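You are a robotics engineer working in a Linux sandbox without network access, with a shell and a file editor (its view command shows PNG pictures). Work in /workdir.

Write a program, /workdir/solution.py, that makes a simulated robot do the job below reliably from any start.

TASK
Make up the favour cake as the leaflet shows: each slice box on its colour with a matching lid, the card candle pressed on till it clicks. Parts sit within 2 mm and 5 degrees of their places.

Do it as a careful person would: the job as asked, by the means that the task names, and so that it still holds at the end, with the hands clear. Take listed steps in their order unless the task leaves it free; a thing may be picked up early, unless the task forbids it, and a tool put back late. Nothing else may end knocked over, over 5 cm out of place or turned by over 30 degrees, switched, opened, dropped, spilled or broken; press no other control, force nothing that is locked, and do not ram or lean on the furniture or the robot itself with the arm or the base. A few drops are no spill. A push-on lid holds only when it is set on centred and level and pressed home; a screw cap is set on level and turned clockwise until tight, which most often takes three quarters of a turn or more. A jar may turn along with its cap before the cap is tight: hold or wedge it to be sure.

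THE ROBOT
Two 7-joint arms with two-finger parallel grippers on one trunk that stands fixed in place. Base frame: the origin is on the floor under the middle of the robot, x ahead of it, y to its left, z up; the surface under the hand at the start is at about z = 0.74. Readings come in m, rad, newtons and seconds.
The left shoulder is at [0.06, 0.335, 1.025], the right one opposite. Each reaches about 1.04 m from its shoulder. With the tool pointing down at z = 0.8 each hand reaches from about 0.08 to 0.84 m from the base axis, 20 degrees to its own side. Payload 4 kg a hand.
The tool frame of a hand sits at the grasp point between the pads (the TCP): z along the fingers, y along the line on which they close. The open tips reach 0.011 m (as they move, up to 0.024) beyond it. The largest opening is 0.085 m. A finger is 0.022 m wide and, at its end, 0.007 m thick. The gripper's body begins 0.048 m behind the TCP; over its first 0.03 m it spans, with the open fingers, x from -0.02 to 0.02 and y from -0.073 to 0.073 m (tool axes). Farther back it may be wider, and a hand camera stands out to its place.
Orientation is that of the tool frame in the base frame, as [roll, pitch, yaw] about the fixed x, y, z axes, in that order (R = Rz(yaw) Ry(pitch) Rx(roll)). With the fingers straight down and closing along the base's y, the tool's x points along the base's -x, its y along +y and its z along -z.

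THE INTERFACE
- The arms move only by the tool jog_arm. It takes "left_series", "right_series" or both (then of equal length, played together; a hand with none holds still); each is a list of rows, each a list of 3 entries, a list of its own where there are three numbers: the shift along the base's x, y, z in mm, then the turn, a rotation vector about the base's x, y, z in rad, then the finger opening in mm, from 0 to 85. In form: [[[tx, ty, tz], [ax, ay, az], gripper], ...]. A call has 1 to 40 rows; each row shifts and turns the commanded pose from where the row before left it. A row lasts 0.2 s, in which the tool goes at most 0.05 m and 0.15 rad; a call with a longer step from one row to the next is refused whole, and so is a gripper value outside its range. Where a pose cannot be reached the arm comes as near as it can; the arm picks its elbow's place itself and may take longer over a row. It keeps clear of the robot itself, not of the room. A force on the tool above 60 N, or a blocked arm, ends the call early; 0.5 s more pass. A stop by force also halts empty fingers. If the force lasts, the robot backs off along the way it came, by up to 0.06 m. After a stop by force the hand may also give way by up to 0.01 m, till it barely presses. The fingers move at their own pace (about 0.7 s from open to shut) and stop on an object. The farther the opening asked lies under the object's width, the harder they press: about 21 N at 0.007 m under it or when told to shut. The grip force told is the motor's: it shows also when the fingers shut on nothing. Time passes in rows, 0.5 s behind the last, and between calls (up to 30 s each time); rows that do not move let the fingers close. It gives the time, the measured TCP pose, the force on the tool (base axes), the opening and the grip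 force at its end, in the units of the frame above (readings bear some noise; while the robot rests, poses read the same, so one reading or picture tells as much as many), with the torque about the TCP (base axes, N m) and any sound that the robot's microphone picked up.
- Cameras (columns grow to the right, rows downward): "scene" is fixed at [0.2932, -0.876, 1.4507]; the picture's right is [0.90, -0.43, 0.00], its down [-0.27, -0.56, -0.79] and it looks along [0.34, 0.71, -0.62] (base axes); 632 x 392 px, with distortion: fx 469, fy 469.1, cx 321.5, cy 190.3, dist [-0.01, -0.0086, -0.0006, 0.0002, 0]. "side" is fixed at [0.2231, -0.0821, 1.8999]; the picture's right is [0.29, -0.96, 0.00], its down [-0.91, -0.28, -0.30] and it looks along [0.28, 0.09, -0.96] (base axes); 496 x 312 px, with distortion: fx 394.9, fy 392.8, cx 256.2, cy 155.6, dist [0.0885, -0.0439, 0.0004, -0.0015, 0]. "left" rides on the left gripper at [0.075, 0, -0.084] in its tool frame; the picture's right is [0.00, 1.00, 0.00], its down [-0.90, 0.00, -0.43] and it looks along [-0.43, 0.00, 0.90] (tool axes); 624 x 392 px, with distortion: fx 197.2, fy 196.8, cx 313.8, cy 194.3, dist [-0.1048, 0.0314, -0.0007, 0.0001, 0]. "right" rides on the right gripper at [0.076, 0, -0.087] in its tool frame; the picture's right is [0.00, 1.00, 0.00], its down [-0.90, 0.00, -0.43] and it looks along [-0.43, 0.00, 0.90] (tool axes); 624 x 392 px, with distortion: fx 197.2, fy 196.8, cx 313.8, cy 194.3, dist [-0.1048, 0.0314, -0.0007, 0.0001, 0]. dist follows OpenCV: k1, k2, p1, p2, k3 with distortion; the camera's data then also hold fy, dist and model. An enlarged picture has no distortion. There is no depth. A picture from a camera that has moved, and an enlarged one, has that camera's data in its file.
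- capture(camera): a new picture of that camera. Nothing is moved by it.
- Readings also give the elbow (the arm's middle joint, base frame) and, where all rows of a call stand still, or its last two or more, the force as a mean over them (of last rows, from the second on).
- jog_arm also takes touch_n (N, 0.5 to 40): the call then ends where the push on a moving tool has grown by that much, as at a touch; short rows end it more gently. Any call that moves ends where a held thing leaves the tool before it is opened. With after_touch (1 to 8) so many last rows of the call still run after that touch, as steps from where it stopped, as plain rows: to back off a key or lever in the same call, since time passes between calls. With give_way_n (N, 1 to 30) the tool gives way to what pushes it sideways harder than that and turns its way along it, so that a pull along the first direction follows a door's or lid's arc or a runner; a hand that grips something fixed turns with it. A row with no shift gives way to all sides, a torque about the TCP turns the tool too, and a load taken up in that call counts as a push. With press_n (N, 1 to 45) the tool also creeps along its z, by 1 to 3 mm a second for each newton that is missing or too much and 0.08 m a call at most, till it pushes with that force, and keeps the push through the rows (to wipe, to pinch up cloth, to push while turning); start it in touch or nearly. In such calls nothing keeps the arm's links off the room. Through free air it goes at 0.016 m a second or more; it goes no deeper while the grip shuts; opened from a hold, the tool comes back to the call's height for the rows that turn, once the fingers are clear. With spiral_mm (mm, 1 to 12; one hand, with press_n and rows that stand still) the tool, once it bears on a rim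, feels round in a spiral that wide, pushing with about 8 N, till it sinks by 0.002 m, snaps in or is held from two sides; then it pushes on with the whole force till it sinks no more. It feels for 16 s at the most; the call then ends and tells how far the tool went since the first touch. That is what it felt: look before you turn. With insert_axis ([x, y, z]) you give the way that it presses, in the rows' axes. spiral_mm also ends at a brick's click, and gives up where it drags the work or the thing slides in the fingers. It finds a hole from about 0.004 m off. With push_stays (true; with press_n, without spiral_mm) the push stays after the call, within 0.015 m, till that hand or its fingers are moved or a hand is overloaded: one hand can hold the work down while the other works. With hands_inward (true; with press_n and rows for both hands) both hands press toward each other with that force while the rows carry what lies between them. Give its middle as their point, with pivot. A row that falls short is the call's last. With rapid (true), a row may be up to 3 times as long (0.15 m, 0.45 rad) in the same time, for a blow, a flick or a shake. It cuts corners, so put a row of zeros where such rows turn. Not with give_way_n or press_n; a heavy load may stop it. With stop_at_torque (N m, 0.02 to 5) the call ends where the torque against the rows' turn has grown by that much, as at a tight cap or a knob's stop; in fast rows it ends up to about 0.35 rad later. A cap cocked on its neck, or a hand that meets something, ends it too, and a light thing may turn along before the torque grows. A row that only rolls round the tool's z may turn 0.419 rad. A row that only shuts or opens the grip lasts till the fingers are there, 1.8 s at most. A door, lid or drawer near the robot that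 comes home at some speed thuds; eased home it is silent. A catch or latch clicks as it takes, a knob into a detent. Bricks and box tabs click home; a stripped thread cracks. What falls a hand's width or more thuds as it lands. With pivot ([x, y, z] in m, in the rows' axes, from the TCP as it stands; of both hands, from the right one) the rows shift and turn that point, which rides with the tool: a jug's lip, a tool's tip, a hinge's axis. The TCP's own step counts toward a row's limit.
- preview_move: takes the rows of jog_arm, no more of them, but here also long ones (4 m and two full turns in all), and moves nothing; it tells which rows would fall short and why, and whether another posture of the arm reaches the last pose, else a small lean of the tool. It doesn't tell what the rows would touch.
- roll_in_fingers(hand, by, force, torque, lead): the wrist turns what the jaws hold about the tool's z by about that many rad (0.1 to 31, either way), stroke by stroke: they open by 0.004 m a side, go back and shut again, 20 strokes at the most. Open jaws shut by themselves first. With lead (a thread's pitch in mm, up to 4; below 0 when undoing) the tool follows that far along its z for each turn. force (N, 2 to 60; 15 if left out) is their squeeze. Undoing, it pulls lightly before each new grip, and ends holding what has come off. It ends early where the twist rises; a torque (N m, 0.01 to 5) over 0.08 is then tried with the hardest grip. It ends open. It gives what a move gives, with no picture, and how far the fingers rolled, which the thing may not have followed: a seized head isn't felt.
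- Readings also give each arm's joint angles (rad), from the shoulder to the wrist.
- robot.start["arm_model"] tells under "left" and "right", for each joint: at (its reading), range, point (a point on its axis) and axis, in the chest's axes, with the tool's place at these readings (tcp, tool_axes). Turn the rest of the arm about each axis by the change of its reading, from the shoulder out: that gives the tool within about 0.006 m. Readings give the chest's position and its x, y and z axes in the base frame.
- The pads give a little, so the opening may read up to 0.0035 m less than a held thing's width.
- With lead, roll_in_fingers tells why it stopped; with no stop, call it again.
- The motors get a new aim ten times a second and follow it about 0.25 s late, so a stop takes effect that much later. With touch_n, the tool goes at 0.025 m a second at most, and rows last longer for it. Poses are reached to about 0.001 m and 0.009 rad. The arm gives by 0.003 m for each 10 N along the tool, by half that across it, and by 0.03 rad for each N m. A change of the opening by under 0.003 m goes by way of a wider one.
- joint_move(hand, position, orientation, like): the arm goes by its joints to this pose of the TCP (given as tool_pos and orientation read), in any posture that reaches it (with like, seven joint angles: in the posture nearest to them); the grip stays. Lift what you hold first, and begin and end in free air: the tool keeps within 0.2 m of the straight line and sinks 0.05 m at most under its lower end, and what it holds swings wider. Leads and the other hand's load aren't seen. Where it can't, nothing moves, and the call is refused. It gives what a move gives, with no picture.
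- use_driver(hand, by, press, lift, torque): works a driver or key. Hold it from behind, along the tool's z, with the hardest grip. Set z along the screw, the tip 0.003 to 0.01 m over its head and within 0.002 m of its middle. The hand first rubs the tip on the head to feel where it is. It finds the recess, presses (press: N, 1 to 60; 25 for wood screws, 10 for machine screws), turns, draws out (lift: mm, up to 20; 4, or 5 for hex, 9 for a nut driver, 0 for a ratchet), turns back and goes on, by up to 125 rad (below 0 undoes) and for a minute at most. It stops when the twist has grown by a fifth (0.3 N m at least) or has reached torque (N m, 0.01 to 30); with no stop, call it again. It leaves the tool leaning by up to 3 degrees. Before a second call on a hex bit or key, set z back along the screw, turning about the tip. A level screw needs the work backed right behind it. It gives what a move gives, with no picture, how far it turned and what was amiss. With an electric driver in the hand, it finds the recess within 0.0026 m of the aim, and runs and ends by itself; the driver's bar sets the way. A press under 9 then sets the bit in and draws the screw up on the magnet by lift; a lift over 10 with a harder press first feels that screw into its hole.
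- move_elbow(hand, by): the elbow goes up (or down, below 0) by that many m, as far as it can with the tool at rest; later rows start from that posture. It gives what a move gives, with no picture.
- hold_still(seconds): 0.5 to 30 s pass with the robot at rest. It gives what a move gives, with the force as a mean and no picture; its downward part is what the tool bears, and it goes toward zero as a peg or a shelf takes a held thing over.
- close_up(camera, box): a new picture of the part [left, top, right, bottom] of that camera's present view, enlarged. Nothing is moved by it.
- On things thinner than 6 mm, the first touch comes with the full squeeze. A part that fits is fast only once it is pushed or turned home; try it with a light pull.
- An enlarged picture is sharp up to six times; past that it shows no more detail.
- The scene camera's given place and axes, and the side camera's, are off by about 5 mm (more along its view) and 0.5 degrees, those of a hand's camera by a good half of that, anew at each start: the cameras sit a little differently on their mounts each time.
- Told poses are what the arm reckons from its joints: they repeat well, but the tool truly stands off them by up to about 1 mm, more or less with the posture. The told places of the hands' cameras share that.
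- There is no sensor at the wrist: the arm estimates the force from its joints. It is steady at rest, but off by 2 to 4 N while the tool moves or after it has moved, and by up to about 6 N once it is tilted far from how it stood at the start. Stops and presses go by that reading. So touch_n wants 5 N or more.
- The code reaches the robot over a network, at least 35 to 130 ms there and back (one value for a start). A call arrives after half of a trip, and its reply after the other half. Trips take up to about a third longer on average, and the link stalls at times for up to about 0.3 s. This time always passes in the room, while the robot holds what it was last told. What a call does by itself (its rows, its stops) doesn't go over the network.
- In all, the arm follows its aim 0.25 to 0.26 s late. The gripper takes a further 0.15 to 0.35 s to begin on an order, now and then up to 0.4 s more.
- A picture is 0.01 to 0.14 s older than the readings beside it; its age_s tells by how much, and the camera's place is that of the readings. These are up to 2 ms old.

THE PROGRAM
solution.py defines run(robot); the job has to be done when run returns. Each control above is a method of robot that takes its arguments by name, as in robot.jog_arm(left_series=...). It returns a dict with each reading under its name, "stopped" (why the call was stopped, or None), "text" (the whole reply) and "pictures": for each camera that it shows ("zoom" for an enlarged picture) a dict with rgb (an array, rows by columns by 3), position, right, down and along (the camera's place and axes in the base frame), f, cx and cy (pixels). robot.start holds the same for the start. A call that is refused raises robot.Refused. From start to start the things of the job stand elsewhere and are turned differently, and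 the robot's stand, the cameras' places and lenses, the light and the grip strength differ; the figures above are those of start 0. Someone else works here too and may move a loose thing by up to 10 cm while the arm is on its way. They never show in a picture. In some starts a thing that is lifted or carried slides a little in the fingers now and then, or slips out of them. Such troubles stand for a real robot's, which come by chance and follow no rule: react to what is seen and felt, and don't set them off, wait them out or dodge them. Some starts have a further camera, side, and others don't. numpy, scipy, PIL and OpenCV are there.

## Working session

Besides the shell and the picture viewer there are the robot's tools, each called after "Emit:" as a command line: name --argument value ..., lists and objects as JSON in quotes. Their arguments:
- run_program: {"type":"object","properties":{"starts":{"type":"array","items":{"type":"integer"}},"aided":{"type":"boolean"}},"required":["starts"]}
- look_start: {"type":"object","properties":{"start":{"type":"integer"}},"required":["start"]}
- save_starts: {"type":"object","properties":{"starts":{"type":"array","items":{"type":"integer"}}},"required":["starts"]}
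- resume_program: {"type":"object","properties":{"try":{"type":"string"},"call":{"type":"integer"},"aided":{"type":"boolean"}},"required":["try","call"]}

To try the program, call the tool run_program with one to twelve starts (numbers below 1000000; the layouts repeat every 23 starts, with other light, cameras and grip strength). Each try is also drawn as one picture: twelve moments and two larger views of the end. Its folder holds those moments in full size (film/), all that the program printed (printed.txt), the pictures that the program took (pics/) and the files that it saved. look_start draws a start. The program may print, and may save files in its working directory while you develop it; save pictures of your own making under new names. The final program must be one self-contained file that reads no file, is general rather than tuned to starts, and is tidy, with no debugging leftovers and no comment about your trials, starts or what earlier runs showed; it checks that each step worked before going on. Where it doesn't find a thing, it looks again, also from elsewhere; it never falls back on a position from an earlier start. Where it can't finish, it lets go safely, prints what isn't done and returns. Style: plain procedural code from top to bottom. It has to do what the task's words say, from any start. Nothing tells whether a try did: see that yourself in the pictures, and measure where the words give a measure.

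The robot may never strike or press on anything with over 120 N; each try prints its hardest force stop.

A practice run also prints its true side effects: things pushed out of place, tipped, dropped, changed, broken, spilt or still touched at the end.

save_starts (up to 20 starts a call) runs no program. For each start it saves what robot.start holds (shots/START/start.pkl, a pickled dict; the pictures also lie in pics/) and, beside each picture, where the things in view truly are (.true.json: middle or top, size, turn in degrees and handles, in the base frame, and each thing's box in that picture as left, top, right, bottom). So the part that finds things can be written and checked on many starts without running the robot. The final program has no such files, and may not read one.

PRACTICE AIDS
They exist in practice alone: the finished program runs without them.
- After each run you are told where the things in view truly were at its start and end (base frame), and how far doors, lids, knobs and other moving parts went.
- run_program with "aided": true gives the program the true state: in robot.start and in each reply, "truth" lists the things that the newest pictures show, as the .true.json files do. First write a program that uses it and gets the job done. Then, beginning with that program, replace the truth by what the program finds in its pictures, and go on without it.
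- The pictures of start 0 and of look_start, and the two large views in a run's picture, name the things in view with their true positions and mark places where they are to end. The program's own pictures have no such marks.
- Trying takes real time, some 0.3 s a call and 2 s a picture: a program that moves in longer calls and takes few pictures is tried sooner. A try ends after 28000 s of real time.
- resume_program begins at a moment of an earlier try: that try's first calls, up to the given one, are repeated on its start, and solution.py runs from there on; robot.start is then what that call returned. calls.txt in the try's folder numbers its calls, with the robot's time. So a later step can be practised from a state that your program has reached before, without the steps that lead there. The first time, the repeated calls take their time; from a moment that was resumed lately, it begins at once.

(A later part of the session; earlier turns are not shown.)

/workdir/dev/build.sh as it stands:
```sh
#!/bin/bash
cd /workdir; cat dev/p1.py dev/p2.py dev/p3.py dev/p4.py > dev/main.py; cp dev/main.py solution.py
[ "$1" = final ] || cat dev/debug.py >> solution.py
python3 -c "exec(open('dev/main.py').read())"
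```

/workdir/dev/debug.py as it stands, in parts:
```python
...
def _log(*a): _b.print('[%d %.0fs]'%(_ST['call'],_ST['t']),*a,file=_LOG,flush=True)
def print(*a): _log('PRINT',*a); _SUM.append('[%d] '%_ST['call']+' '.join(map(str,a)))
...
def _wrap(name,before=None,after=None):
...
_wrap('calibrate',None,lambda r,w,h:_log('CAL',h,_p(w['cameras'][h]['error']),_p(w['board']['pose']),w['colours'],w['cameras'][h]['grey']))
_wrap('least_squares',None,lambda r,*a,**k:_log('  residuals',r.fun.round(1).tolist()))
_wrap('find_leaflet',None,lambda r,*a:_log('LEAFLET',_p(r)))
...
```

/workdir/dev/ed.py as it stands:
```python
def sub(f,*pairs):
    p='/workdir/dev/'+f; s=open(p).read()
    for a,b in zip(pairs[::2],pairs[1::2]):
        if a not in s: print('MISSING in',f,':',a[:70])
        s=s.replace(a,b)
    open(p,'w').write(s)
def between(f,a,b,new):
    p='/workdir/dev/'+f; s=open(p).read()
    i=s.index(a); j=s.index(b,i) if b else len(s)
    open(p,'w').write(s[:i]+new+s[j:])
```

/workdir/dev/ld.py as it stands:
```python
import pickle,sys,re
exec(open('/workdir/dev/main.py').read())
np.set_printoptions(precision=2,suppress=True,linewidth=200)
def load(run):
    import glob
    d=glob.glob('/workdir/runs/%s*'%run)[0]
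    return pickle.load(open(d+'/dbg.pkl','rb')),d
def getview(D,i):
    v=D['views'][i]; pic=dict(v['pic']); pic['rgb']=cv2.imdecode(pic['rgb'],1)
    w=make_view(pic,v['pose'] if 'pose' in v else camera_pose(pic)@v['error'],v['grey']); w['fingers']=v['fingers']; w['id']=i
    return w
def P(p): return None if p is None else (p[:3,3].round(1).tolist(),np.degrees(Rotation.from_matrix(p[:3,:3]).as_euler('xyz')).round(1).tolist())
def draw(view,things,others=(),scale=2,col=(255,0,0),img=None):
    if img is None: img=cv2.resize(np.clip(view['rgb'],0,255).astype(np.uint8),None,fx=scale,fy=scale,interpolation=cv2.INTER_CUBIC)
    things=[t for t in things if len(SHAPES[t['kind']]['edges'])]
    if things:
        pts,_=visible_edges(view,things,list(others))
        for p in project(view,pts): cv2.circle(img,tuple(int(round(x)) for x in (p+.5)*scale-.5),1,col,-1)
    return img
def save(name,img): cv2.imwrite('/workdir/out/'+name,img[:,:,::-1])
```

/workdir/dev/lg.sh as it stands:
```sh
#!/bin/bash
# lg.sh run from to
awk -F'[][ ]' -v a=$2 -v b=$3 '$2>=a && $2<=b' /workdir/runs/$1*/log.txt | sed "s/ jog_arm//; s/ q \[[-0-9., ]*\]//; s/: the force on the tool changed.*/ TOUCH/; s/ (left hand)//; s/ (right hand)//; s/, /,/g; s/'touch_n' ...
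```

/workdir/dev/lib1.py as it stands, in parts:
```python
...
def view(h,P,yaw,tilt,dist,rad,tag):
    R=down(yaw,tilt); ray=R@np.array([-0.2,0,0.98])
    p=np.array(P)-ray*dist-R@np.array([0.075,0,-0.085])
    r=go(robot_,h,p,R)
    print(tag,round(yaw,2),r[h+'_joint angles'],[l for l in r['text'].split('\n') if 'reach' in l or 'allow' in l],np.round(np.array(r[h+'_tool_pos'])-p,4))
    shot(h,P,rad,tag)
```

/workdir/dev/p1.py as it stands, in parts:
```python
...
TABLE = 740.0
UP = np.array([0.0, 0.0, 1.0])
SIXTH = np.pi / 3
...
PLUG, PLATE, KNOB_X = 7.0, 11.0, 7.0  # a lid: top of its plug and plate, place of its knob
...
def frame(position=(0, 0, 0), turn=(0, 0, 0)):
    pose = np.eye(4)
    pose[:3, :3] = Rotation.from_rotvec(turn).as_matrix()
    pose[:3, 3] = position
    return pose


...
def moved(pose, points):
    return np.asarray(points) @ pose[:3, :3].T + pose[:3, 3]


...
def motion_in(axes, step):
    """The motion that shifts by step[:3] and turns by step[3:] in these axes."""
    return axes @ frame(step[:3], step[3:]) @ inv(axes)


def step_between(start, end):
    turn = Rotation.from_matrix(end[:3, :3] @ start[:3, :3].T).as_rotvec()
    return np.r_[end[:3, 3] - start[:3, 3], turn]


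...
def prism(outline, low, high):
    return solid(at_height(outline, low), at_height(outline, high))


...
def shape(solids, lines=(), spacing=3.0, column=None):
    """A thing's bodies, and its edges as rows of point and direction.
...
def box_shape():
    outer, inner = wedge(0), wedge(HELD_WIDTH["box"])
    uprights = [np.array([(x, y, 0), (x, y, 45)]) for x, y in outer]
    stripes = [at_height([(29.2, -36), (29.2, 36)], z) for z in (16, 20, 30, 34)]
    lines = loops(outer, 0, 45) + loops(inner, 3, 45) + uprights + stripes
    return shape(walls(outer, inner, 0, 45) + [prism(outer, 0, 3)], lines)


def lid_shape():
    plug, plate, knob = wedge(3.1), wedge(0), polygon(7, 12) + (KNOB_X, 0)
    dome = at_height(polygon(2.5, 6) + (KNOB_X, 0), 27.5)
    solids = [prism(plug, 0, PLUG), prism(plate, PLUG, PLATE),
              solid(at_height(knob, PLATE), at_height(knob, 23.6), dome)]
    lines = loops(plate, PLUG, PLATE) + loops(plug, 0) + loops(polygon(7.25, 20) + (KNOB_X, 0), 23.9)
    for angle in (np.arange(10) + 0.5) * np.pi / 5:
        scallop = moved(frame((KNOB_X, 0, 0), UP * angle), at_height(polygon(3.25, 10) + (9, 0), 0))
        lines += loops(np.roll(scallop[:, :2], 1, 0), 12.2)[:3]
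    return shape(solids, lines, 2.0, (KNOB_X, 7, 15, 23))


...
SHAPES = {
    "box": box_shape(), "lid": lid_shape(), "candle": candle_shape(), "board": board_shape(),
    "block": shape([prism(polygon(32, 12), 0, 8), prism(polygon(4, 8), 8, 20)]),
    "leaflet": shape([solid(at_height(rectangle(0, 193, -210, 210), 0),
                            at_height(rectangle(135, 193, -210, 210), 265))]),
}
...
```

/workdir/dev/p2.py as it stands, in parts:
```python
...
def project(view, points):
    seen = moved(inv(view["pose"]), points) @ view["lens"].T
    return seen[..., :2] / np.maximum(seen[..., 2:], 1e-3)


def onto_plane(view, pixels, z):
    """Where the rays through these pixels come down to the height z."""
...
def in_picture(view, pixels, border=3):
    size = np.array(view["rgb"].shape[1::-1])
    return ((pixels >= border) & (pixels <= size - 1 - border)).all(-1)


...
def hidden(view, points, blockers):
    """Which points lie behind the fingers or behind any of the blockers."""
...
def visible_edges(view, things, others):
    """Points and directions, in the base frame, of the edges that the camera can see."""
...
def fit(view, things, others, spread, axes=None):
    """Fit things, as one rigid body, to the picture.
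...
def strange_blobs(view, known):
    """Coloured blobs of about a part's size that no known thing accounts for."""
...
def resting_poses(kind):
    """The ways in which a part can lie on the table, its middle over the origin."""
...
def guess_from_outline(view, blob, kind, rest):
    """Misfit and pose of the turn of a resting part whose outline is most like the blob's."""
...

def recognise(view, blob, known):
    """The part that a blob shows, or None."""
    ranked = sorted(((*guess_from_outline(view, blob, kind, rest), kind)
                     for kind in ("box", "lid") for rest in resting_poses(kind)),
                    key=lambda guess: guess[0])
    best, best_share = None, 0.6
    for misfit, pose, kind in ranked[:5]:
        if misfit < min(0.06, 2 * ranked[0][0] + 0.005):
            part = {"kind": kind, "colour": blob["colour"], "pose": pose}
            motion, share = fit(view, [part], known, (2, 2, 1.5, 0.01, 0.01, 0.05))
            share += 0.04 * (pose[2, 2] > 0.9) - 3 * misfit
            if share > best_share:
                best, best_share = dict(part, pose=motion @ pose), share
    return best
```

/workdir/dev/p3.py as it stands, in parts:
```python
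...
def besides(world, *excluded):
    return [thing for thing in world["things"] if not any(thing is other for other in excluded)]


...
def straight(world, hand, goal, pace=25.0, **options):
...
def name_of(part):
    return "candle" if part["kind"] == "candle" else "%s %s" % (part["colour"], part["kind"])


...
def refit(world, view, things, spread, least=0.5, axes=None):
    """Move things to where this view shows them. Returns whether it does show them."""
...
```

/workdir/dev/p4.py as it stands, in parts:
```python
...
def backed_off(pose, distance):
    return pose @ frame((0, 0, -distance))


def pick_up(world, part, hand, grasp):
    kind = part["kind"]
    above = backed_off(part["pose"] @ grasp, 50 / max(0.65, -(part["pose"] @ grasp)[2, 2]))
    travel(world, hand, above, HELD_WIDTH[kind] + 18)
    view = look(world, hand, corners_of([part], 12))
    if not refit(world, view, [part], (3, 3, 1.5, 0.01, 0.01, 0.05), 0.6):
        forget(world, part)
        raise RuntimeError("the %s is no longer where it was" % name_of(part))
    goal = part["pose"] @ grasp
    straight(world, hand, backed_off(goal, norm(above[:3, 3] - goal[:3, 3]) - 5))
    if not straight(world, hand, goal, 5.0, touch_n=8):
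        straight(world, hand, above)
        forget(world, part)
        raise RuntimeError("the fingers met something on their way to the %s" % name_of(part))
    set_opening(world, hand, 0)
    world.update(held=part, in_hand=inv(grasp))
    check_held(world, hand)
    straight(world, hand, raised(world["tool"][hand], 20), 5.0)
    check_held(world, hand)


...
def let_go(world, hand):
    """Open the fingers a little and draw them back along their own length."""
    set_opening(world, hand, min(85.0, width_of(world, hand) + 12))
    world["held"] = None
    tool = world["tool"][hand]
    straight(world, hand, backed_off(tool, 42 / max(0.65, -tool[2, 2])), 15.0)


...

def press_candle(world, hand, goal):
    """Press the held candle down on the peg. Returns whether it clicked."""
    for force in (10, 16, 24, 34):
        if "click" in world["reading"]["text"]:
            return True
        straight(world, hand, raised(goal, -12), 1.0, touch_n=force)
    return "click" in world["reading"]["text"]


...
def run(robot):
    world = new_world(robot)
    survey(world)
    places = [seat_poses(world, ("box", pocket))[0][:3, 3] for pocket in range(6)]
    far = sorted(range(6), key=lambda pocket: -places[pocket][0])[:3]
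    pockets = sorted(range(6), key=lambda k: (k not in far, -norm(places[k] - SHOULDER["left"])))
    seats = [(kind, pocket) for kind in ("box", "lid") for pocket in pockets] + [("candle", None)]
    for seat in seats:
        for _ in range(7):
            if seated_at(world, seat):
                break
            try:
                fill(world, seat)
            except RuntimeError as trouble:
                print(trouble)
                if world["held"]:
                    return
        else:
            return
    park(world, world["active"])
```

```bash
cd /workdir && dev/lg.sh 012_start4 268 287
```

```text
[268 467s]   . right 13  [528.2,-54.3,847.8] F [0.0,0.1,-1.2] w 0.0131 42.2 
[269 467s]   fit#138 board 11 ([667.7,-72.2,742.3],[-0.1,-0.3,0.1]) share 0.79 moved 0.5
[269 467s]   fit#139 lid 1 ([534.7,-47.1,808.7],[0.1,0.6,179.8]) share 0.76 moved 0.5
[269 467s] INHAND change ([0.3,-0.3,-0.3],[-0.0,-0.0,-0.2])
[269 467s]   fit#140 box 1 ([622.5,-71.3,748.1],[0.1,0.3,180.0]) share 0.93 moved 0.1
[270 469s]   . right 7  [616.5,-78.8,848.4] F [0.1,1.3,-2.5] w 0.0131 41.8 
[271 470s]   . right 4 {t8} [616.4,-78.2,837.0] F [0.8,0.4,-1.6] w 0.0131 41.6 
[272 470s]   fit#141 board 11 ([667.3,-72.0,741.7],[-0.1,-0.4,0.0]) share 0.80 moved 0.7
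[273 472s]   . right 2  [615.2,-77.6,833.2] F [1.2,0.3,-1.5] w 0.0131 41.8 
[274 474s]   . right 9 {t6} [615.5,-77.7,829.6] F [-0.1,2.3,0.0] w 0.0131 41.6 !! ["stopped in row 8 TOUCH
[274 474s] DOWN lid tool-goal [ 0.6 -0.2  5. ] [-0.1,2.3,0.0]
[275 475s]   . right 4  [614.2,-77.8,835.6] F [-0.3,0.1,-3.6] w 0.0131 41.5 
[276 478s]   . right 12  [528.3,-54.4,848.2] F [-1.0,1.6,-0.9] w 0.0131 41.8 
[277 478s]   fit#142 board 11 ([667.7,-72.5,742.5],[-0.2,-0.4,0.0]) share 0.79 moved 0.9
[277 478s]   fit#143 lid 1 ([534.5,-47.2,808.8],[0.3,0.3,-179.8]) share 0.77 moved 0.3
[277 478s] INHAND change ([0.1,0.0,-0.3],[0.3,-0.0,-0.1])
[277 478s]   fit#144 box 1 ([622.4,-71.5,748.2],[0.2,0.4,179.7]) share 0.92 moved 0.1
[278 481s]   . right 7  [616.1,-78.9,848.6] F [-0.9,0.4,-1.5] w 0.0131 41.6 
[279 482s]   . right 4 {t8} [616.2,-78.8,837.2] F [-1.1,0.4,-1.2] w 0.0131 41.6 
[280 482s]   fit#145 board 11 ([667.3,-72.1,742.2],[-0.1,-0.4,-0.0]) share 0.79 moved 0.6
[281 483s]   . right 2  [614.3,-79.0,833.5] F [-0.6,0.4,-2.7] w 0.0131 42.0 
[282 486s]   . right 9 {t6} [616.4,-79.3,828.9] F [-0.7,0.4,0.4] w 0.0131 41.7 !! ["stopped in row 9 TOUCH
[282 486s] DOWN lid tool-goal [ 1.6 -0.4  3.7] [-0.7,0.4,0.4]
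[283 487s]   . right 1  [616.3,-79.3,828.8] F [-1.1,0.3,-1.7] w 0.025 0.1 
[284 488s]   . right 5  [614.1,-96.0,870.4] F [0.2,0.2,-1.7] w 0.025 0.0 
[285 488s]   fit#146 board 11 ([667.7,-72.1,741.7],[-0.2,-0.4,-0.0]) share 0.78 moved 0.5
[285 488s]   fit#147 lid 1 ([621.5,-70.3,786.1],[0.4,0.1,-179.8]) share 0.55 moved 0.8
[285 488s]   fit#148 lid 1 ([622.4,-70.7,791.1],[-0.2,5.3,179.9]) share 0.67 moved 5.3
[285 488s] PRINT the pink lid does not sit right
[285 488s] FILL ('lid',3)
[285 488s] PLAN pink lid ([622.4,-70.7,791.1],[-0.2,5.3,179.9]) 0.09 right lean 0 to None ()
[285 488s] PICK pink lid right ([622.4,-70.7,791.1],[-0.2,5.3,179.9])
[286 491s]   . right 7  [608.3,-71.6,877.3] F [1.9,1.0,0.1] w 0.0317 0.1 
[287 491s]   fit#149 lid 1 ([622.3,-69.9,791.5],[-0.3,5.4,179.6]) share 0.57 moved 0.9
[287 491s] PRINT the pink lid is no longer where it was
[287 491s] FILL ('lid',3)
```

```bash
cd /workdir && python3 - <<'E'
exec(open('/workdir/dev/ed.py').read())
sub('p1.py','[prism(outer, 0, 3)], lines)','[prism(outer, 0, 3)], lines, 2.5)','lines, 2.0, (KNOB_X','lines, 2.5, (KNOB_X')
between('p2.py','def recognise(',None,'''def thirds(part):
    """A slice is nearly a regular triangle: the part with each of its corners for the tip."""
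    turns = [0] if part["kind"] == "candle" else [0, 2 * SIXTH, -2 * SIXTH]
    return [dict(part, pose=part["pose"] @ motion_in(frame((5.8, 0, 0)), np.r_[0, 0, 0, UP * turn]))
            for turn in turns]


def likeliest(view, guesses, known, spread):
    """Of these guesses at a part, the one that explains most edges once fitted, or None."""
    best, most = None, 0.0
    for part in guesses:
        motion, share = fit(view, [part], known, spread)
        part = dict(part, pose=motion @ part["pose"])
        evidence = (share - 0.5) * len(visible_edges(view, [part], known)[0])
        if share > 0.6 and evidence > most:
            best, most = part, evidence
    return best


def recognise(view, blob, known):
    """The part that a blob shows, or None."""
    ranked = sorted(((*guess_from_outline(view, blob, kind, rest), kind)
                     for kind in ("box", "lid") for rest in resting_poses(kind)),
                    key=lambda guess: guess[0])
    guesses = [guess for misfit, pose, kind in ranked[:5] if misfit < min(0.06, 2 * ranked[0][0] + 0.005)
               for guess in thirds({"kind": kind, "colour": blob["colour"], "pose": pose})]
    return likeliest(view, guesses, known, (2, 2, 1.5, 0.01, 0.01, 0.05))


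''')
sub('p4.py','''    if not refit(world, view, [part], (3, 3, 1.5, 0.01, 0.01, 0.05), 0.6):
''','''    seen = likeliest(view, thirds(part), besides(world, part), (3, 3, 1.5, 0.01, 0.01, 0.05))
    if not seen:
''','''    goal = part["pose"] @ grasp
    straight(world, hand, backed_off(goal''','''    turn = norm(step_between(part["pose"], seen["pose"])[3:])
    part["pose"] = seen["pose"]
    if turn > 0.5:
        raise RuntimeError("the %s points another way than it seemed to" % name_of(part))
    goal = part["pose"] @ grasp
    straight(world, hand, backed_off(goal''','"click" in','"heard: snap" in',
'''        press_candle(world, hand, goal)
    let_go(world, hand)
''','''        if press_candle(world, hand, goal):
            part["seat"] = seat
    let_go(world, hand)
''','''                if world["held"]:
                    return
''','''                if world["held"] or "in sight" in str(trouble):
                    return
''')
sub('debug.py',"_wrap('least_squares'","_wrap('likeliest',lambda *a:_ST.update(quiet=1),lambda r,v,g,k,sp:(_ST.update(quiet=0),_log('  likeliest',len(g),r and name_of(r)),r and fit(v,[r],k,(.1,.1,.1,.001,.001,.001))))\n_wrap('least_squares'")
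E
dev/build.sh
cat > /tmp/a.py <<'E'
exec(open('/workdir/dev/ld.py').read())
import time
for run in ('012_start0','012_start2','012_start4','012_start5'):
    D,d=load(run); end=min(D['ck']); t0=time.time(); out=[]
    for i,w in D['views'].items():
        if i>end or 'dist' in w['pic'] or len(w['things'])<2: continue
        v=getview(D,i); mid=onto_plane(v,np.array(v['rgb'].shape[1::-1])/2,TABLE+20)
        for b in strange_blobs(v,w['things']):
            if norm(b['middle']-mid)<45:
                r=recognise(v,b,w['things']); out.append(r and (name_of(r),[int(x) for x in sum(P(r['pose']),[])]))
    print(run,round(time.time()-t0),out)
E
python3 /tmp/a.py
```

```text
012_start0 11 [('yellow lid', [711, -253, 739, 0, 0, 119]), ('yellow lid', [667, -357, 739, 0, 0, -178]), ('teal lid', [549, -256, 739, 0, 0, 6]), ('pink lid', [765, -106, 739, 0, 0, -6]), ('pink lid', [351, -376, 739, 0, 0, -175]), None, None, None, None, ('teal lid', [821, -402, 739, 0, 0, -141]), None, ('teal box', [632, 349, 739, 0, 0, -132]), ('teal box', [750, 311, 739, 0, 0, 11]), ('pink box', [542, 193, 739, 0, 0, 55]), ('yellow box', [752, 163, 739, 0, 0, -19]), ('yellow box', [396, 312, 739, 0, 0, -21]), None, ('pink box', [417, 1, 738, 0, 0, 4])]
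012_start2 10 [('yellow lid', [653, -274, 739, 0, 0, 123]), ('teal lid', [553, -267, 738, 0, 0, -174]), ('pink lid', [574, -380, 739, 0, 0, -110]), ('teal lid', [792, -288, 739, 0, 0, 71]), None, None, None, None, None, ('yellow box', [646, 148, 738, 0, 0, -62]), ('pink box', [519, 150, 739, 0, 0, 152]), ('pink lid', [798, -404, 740, 0, 0, 179]), ('teal box', [628, 279, 739, 0, 0, 159]), ('teal box', [773, 313, 739, 0, 0, -116]), ('yellow box', [489, 294, 739, 0, 0, -38]), None, None, None, None, ('pink box', [386, 37, 739, 0, 0, -18]), ('yellow lid', [412, -75, 739, 0, 0, 176])]
012_start4 14 [('teal lid', [653, -290, 739, 0, 0, -37]), ('yellow lid', [773, -239, 740, 0, 0, -96]), ('yellow lid', [484, -237, 739, 0, 0, -10]), ('pink lid', [850, -351, 739, 0, 0, 6]), None, None, ('pink box', [645, 145, 739, 0, 0, -159]), ('pink box', [500, 153, 738, 0, 0, -108]), ('pink lid', [516, -473, 739, 0, 0, 26]), None, ('teal box', [674, 328, 740, 0, 0, -156]), ('yellow box', [539, 333, 739, 0, 0, -12]), ('teal box', [784, 117, 739, 0, 0, -84]), ('yellow lid', [444, -48, 768, 180, 0, 153]), None, None, None, ('yellow box', [421, -30, 738, 0, 0, 33]), ('teal lid', [717, -518, 740, 0, 0, -69])]
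012_start5 13 [('yellow lid', [692, -298, 739, 0, 0, -51]), ('teal lid', [580, -316, 739, 0, 0, 8]), ('yellow lid', [448, -257, 739, 0, 0, -94]), ('teal lid', [458, -419, 739, 0, 0, 129]), None, ('pink box', [566, 131, 739, 0, 0, -171]), None, ('pink lid', [609, -435, 739, 0, 0, 0]), ('pink lid', [819, -448, 740, 0, 0, -78]), ('teal box', [567, 290, 739, 0, 0, -106]), ('teal box', [748, 274, 739, 0, 0, -61]), ('yellow box', [448, 280, 739, 0, 0, 152]), ('yellow box', [823, 156, 739, 0, 0, 80]), None, None, ('pink box', [323, 1, 739, 0, 0, -19])]
```

```bash
cd /workdir && cat > /tmp/a.py <<'E'
exec(open('/workdir/dev/ld.py').read())
ims=[]
for run,pt in (('012_start0',(630,349)),('012_start4',(434,-40)),('012_start4',(516,-473)),('012_start4',(850,-351))):
    D,d=load(run); end=min(D['ck'])
    for i,w in D['views'].items():
        if i>end or 'dist' in w['pic'] or len(w['things'])<2: continue
        v=getview(D,i); mid=onto_plane(v,np.array(v['rgb'].shape[1::-1])/2,TABLE+20)
        for b in strange_blobs(v,w['things']):
            if norm(b['middle']-mid)<45 and norm(b['middle'][:2]-pt)<40:
                r=recognise(v,b,w['things']); im=draw(v,[r] if r else [],scale=1); ims.append(cv2.resize(im,(520,326)))
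while len(ims)%3: ims.append(ims[0]*0)
save('a.png',np.vstack([np.hstack(ims[i:i+3]) for i in range(0,len(ims),3)]))
E
python3 /tmp/a.py; grep 'THING lid pink' runs/012_start4/log.txt
```

```text
[61 111s] THING lid pink ([860.1, -355.8, 739.3], [-0.1, 0.1, 126.7])
[61 111s] THING lid pink ([516.3, -473.3, 739.8], [-0.2, -0.1, 26.2])
```

View /workdir/out/a.png

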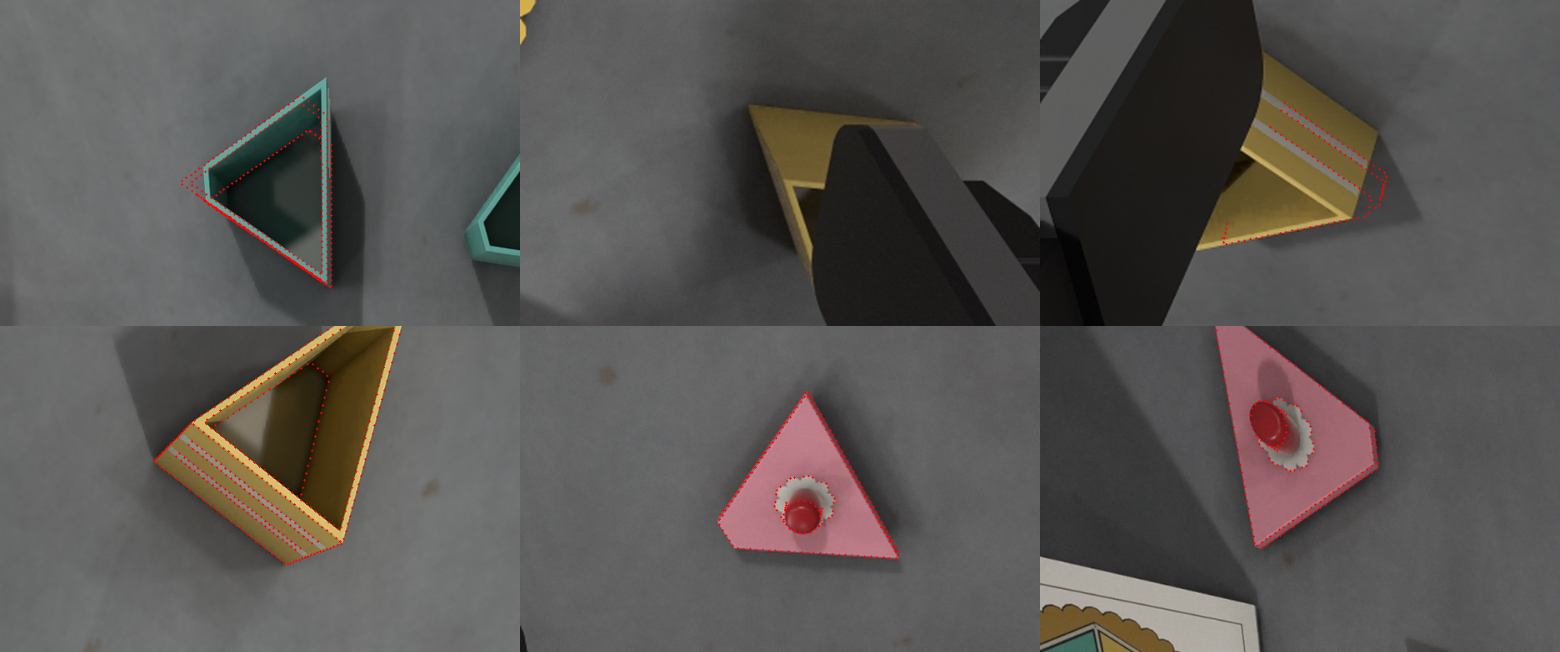

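```bash
cd /workdir && python3 - <<'E'
exec(open('/workdir/dev/ed.py').read())
sub('p2.py','''        evidence = (share - 0.5) * len(visible_edges(view, [part], known)[0])
        if share > 0.6 and evidence > most:
''','''        cell = 3 * view["lens"][0, 0] / norm((part["pose"] - view["pose"])[:3, 3])
        cells = np.unique(project(view, visible_edges(view, [part], known)[0]) // cell, axis=0)
        evidence = (share - 0.5) * len(cells)
        if share > 0.6 and evidence > most:
''','''    return likeliest(view, guesses, known, (2, 2, 1.5, 0.01, 0.01, 0.05))
''','''    part = likeliest(view, guesses, known, (2, 2, 1.5, 0.01, 0.01, 0.05))
    if part:
        points = moved(part["pose"], SHAPES[part["kind"]]["skin"])
        if (in_picture(view, project(view, points)) & ~hidden(view, points, [])).mean() > 0.85:
            return part
    return None
''')
E
dev/build.sh
```

```text
(no output)
```

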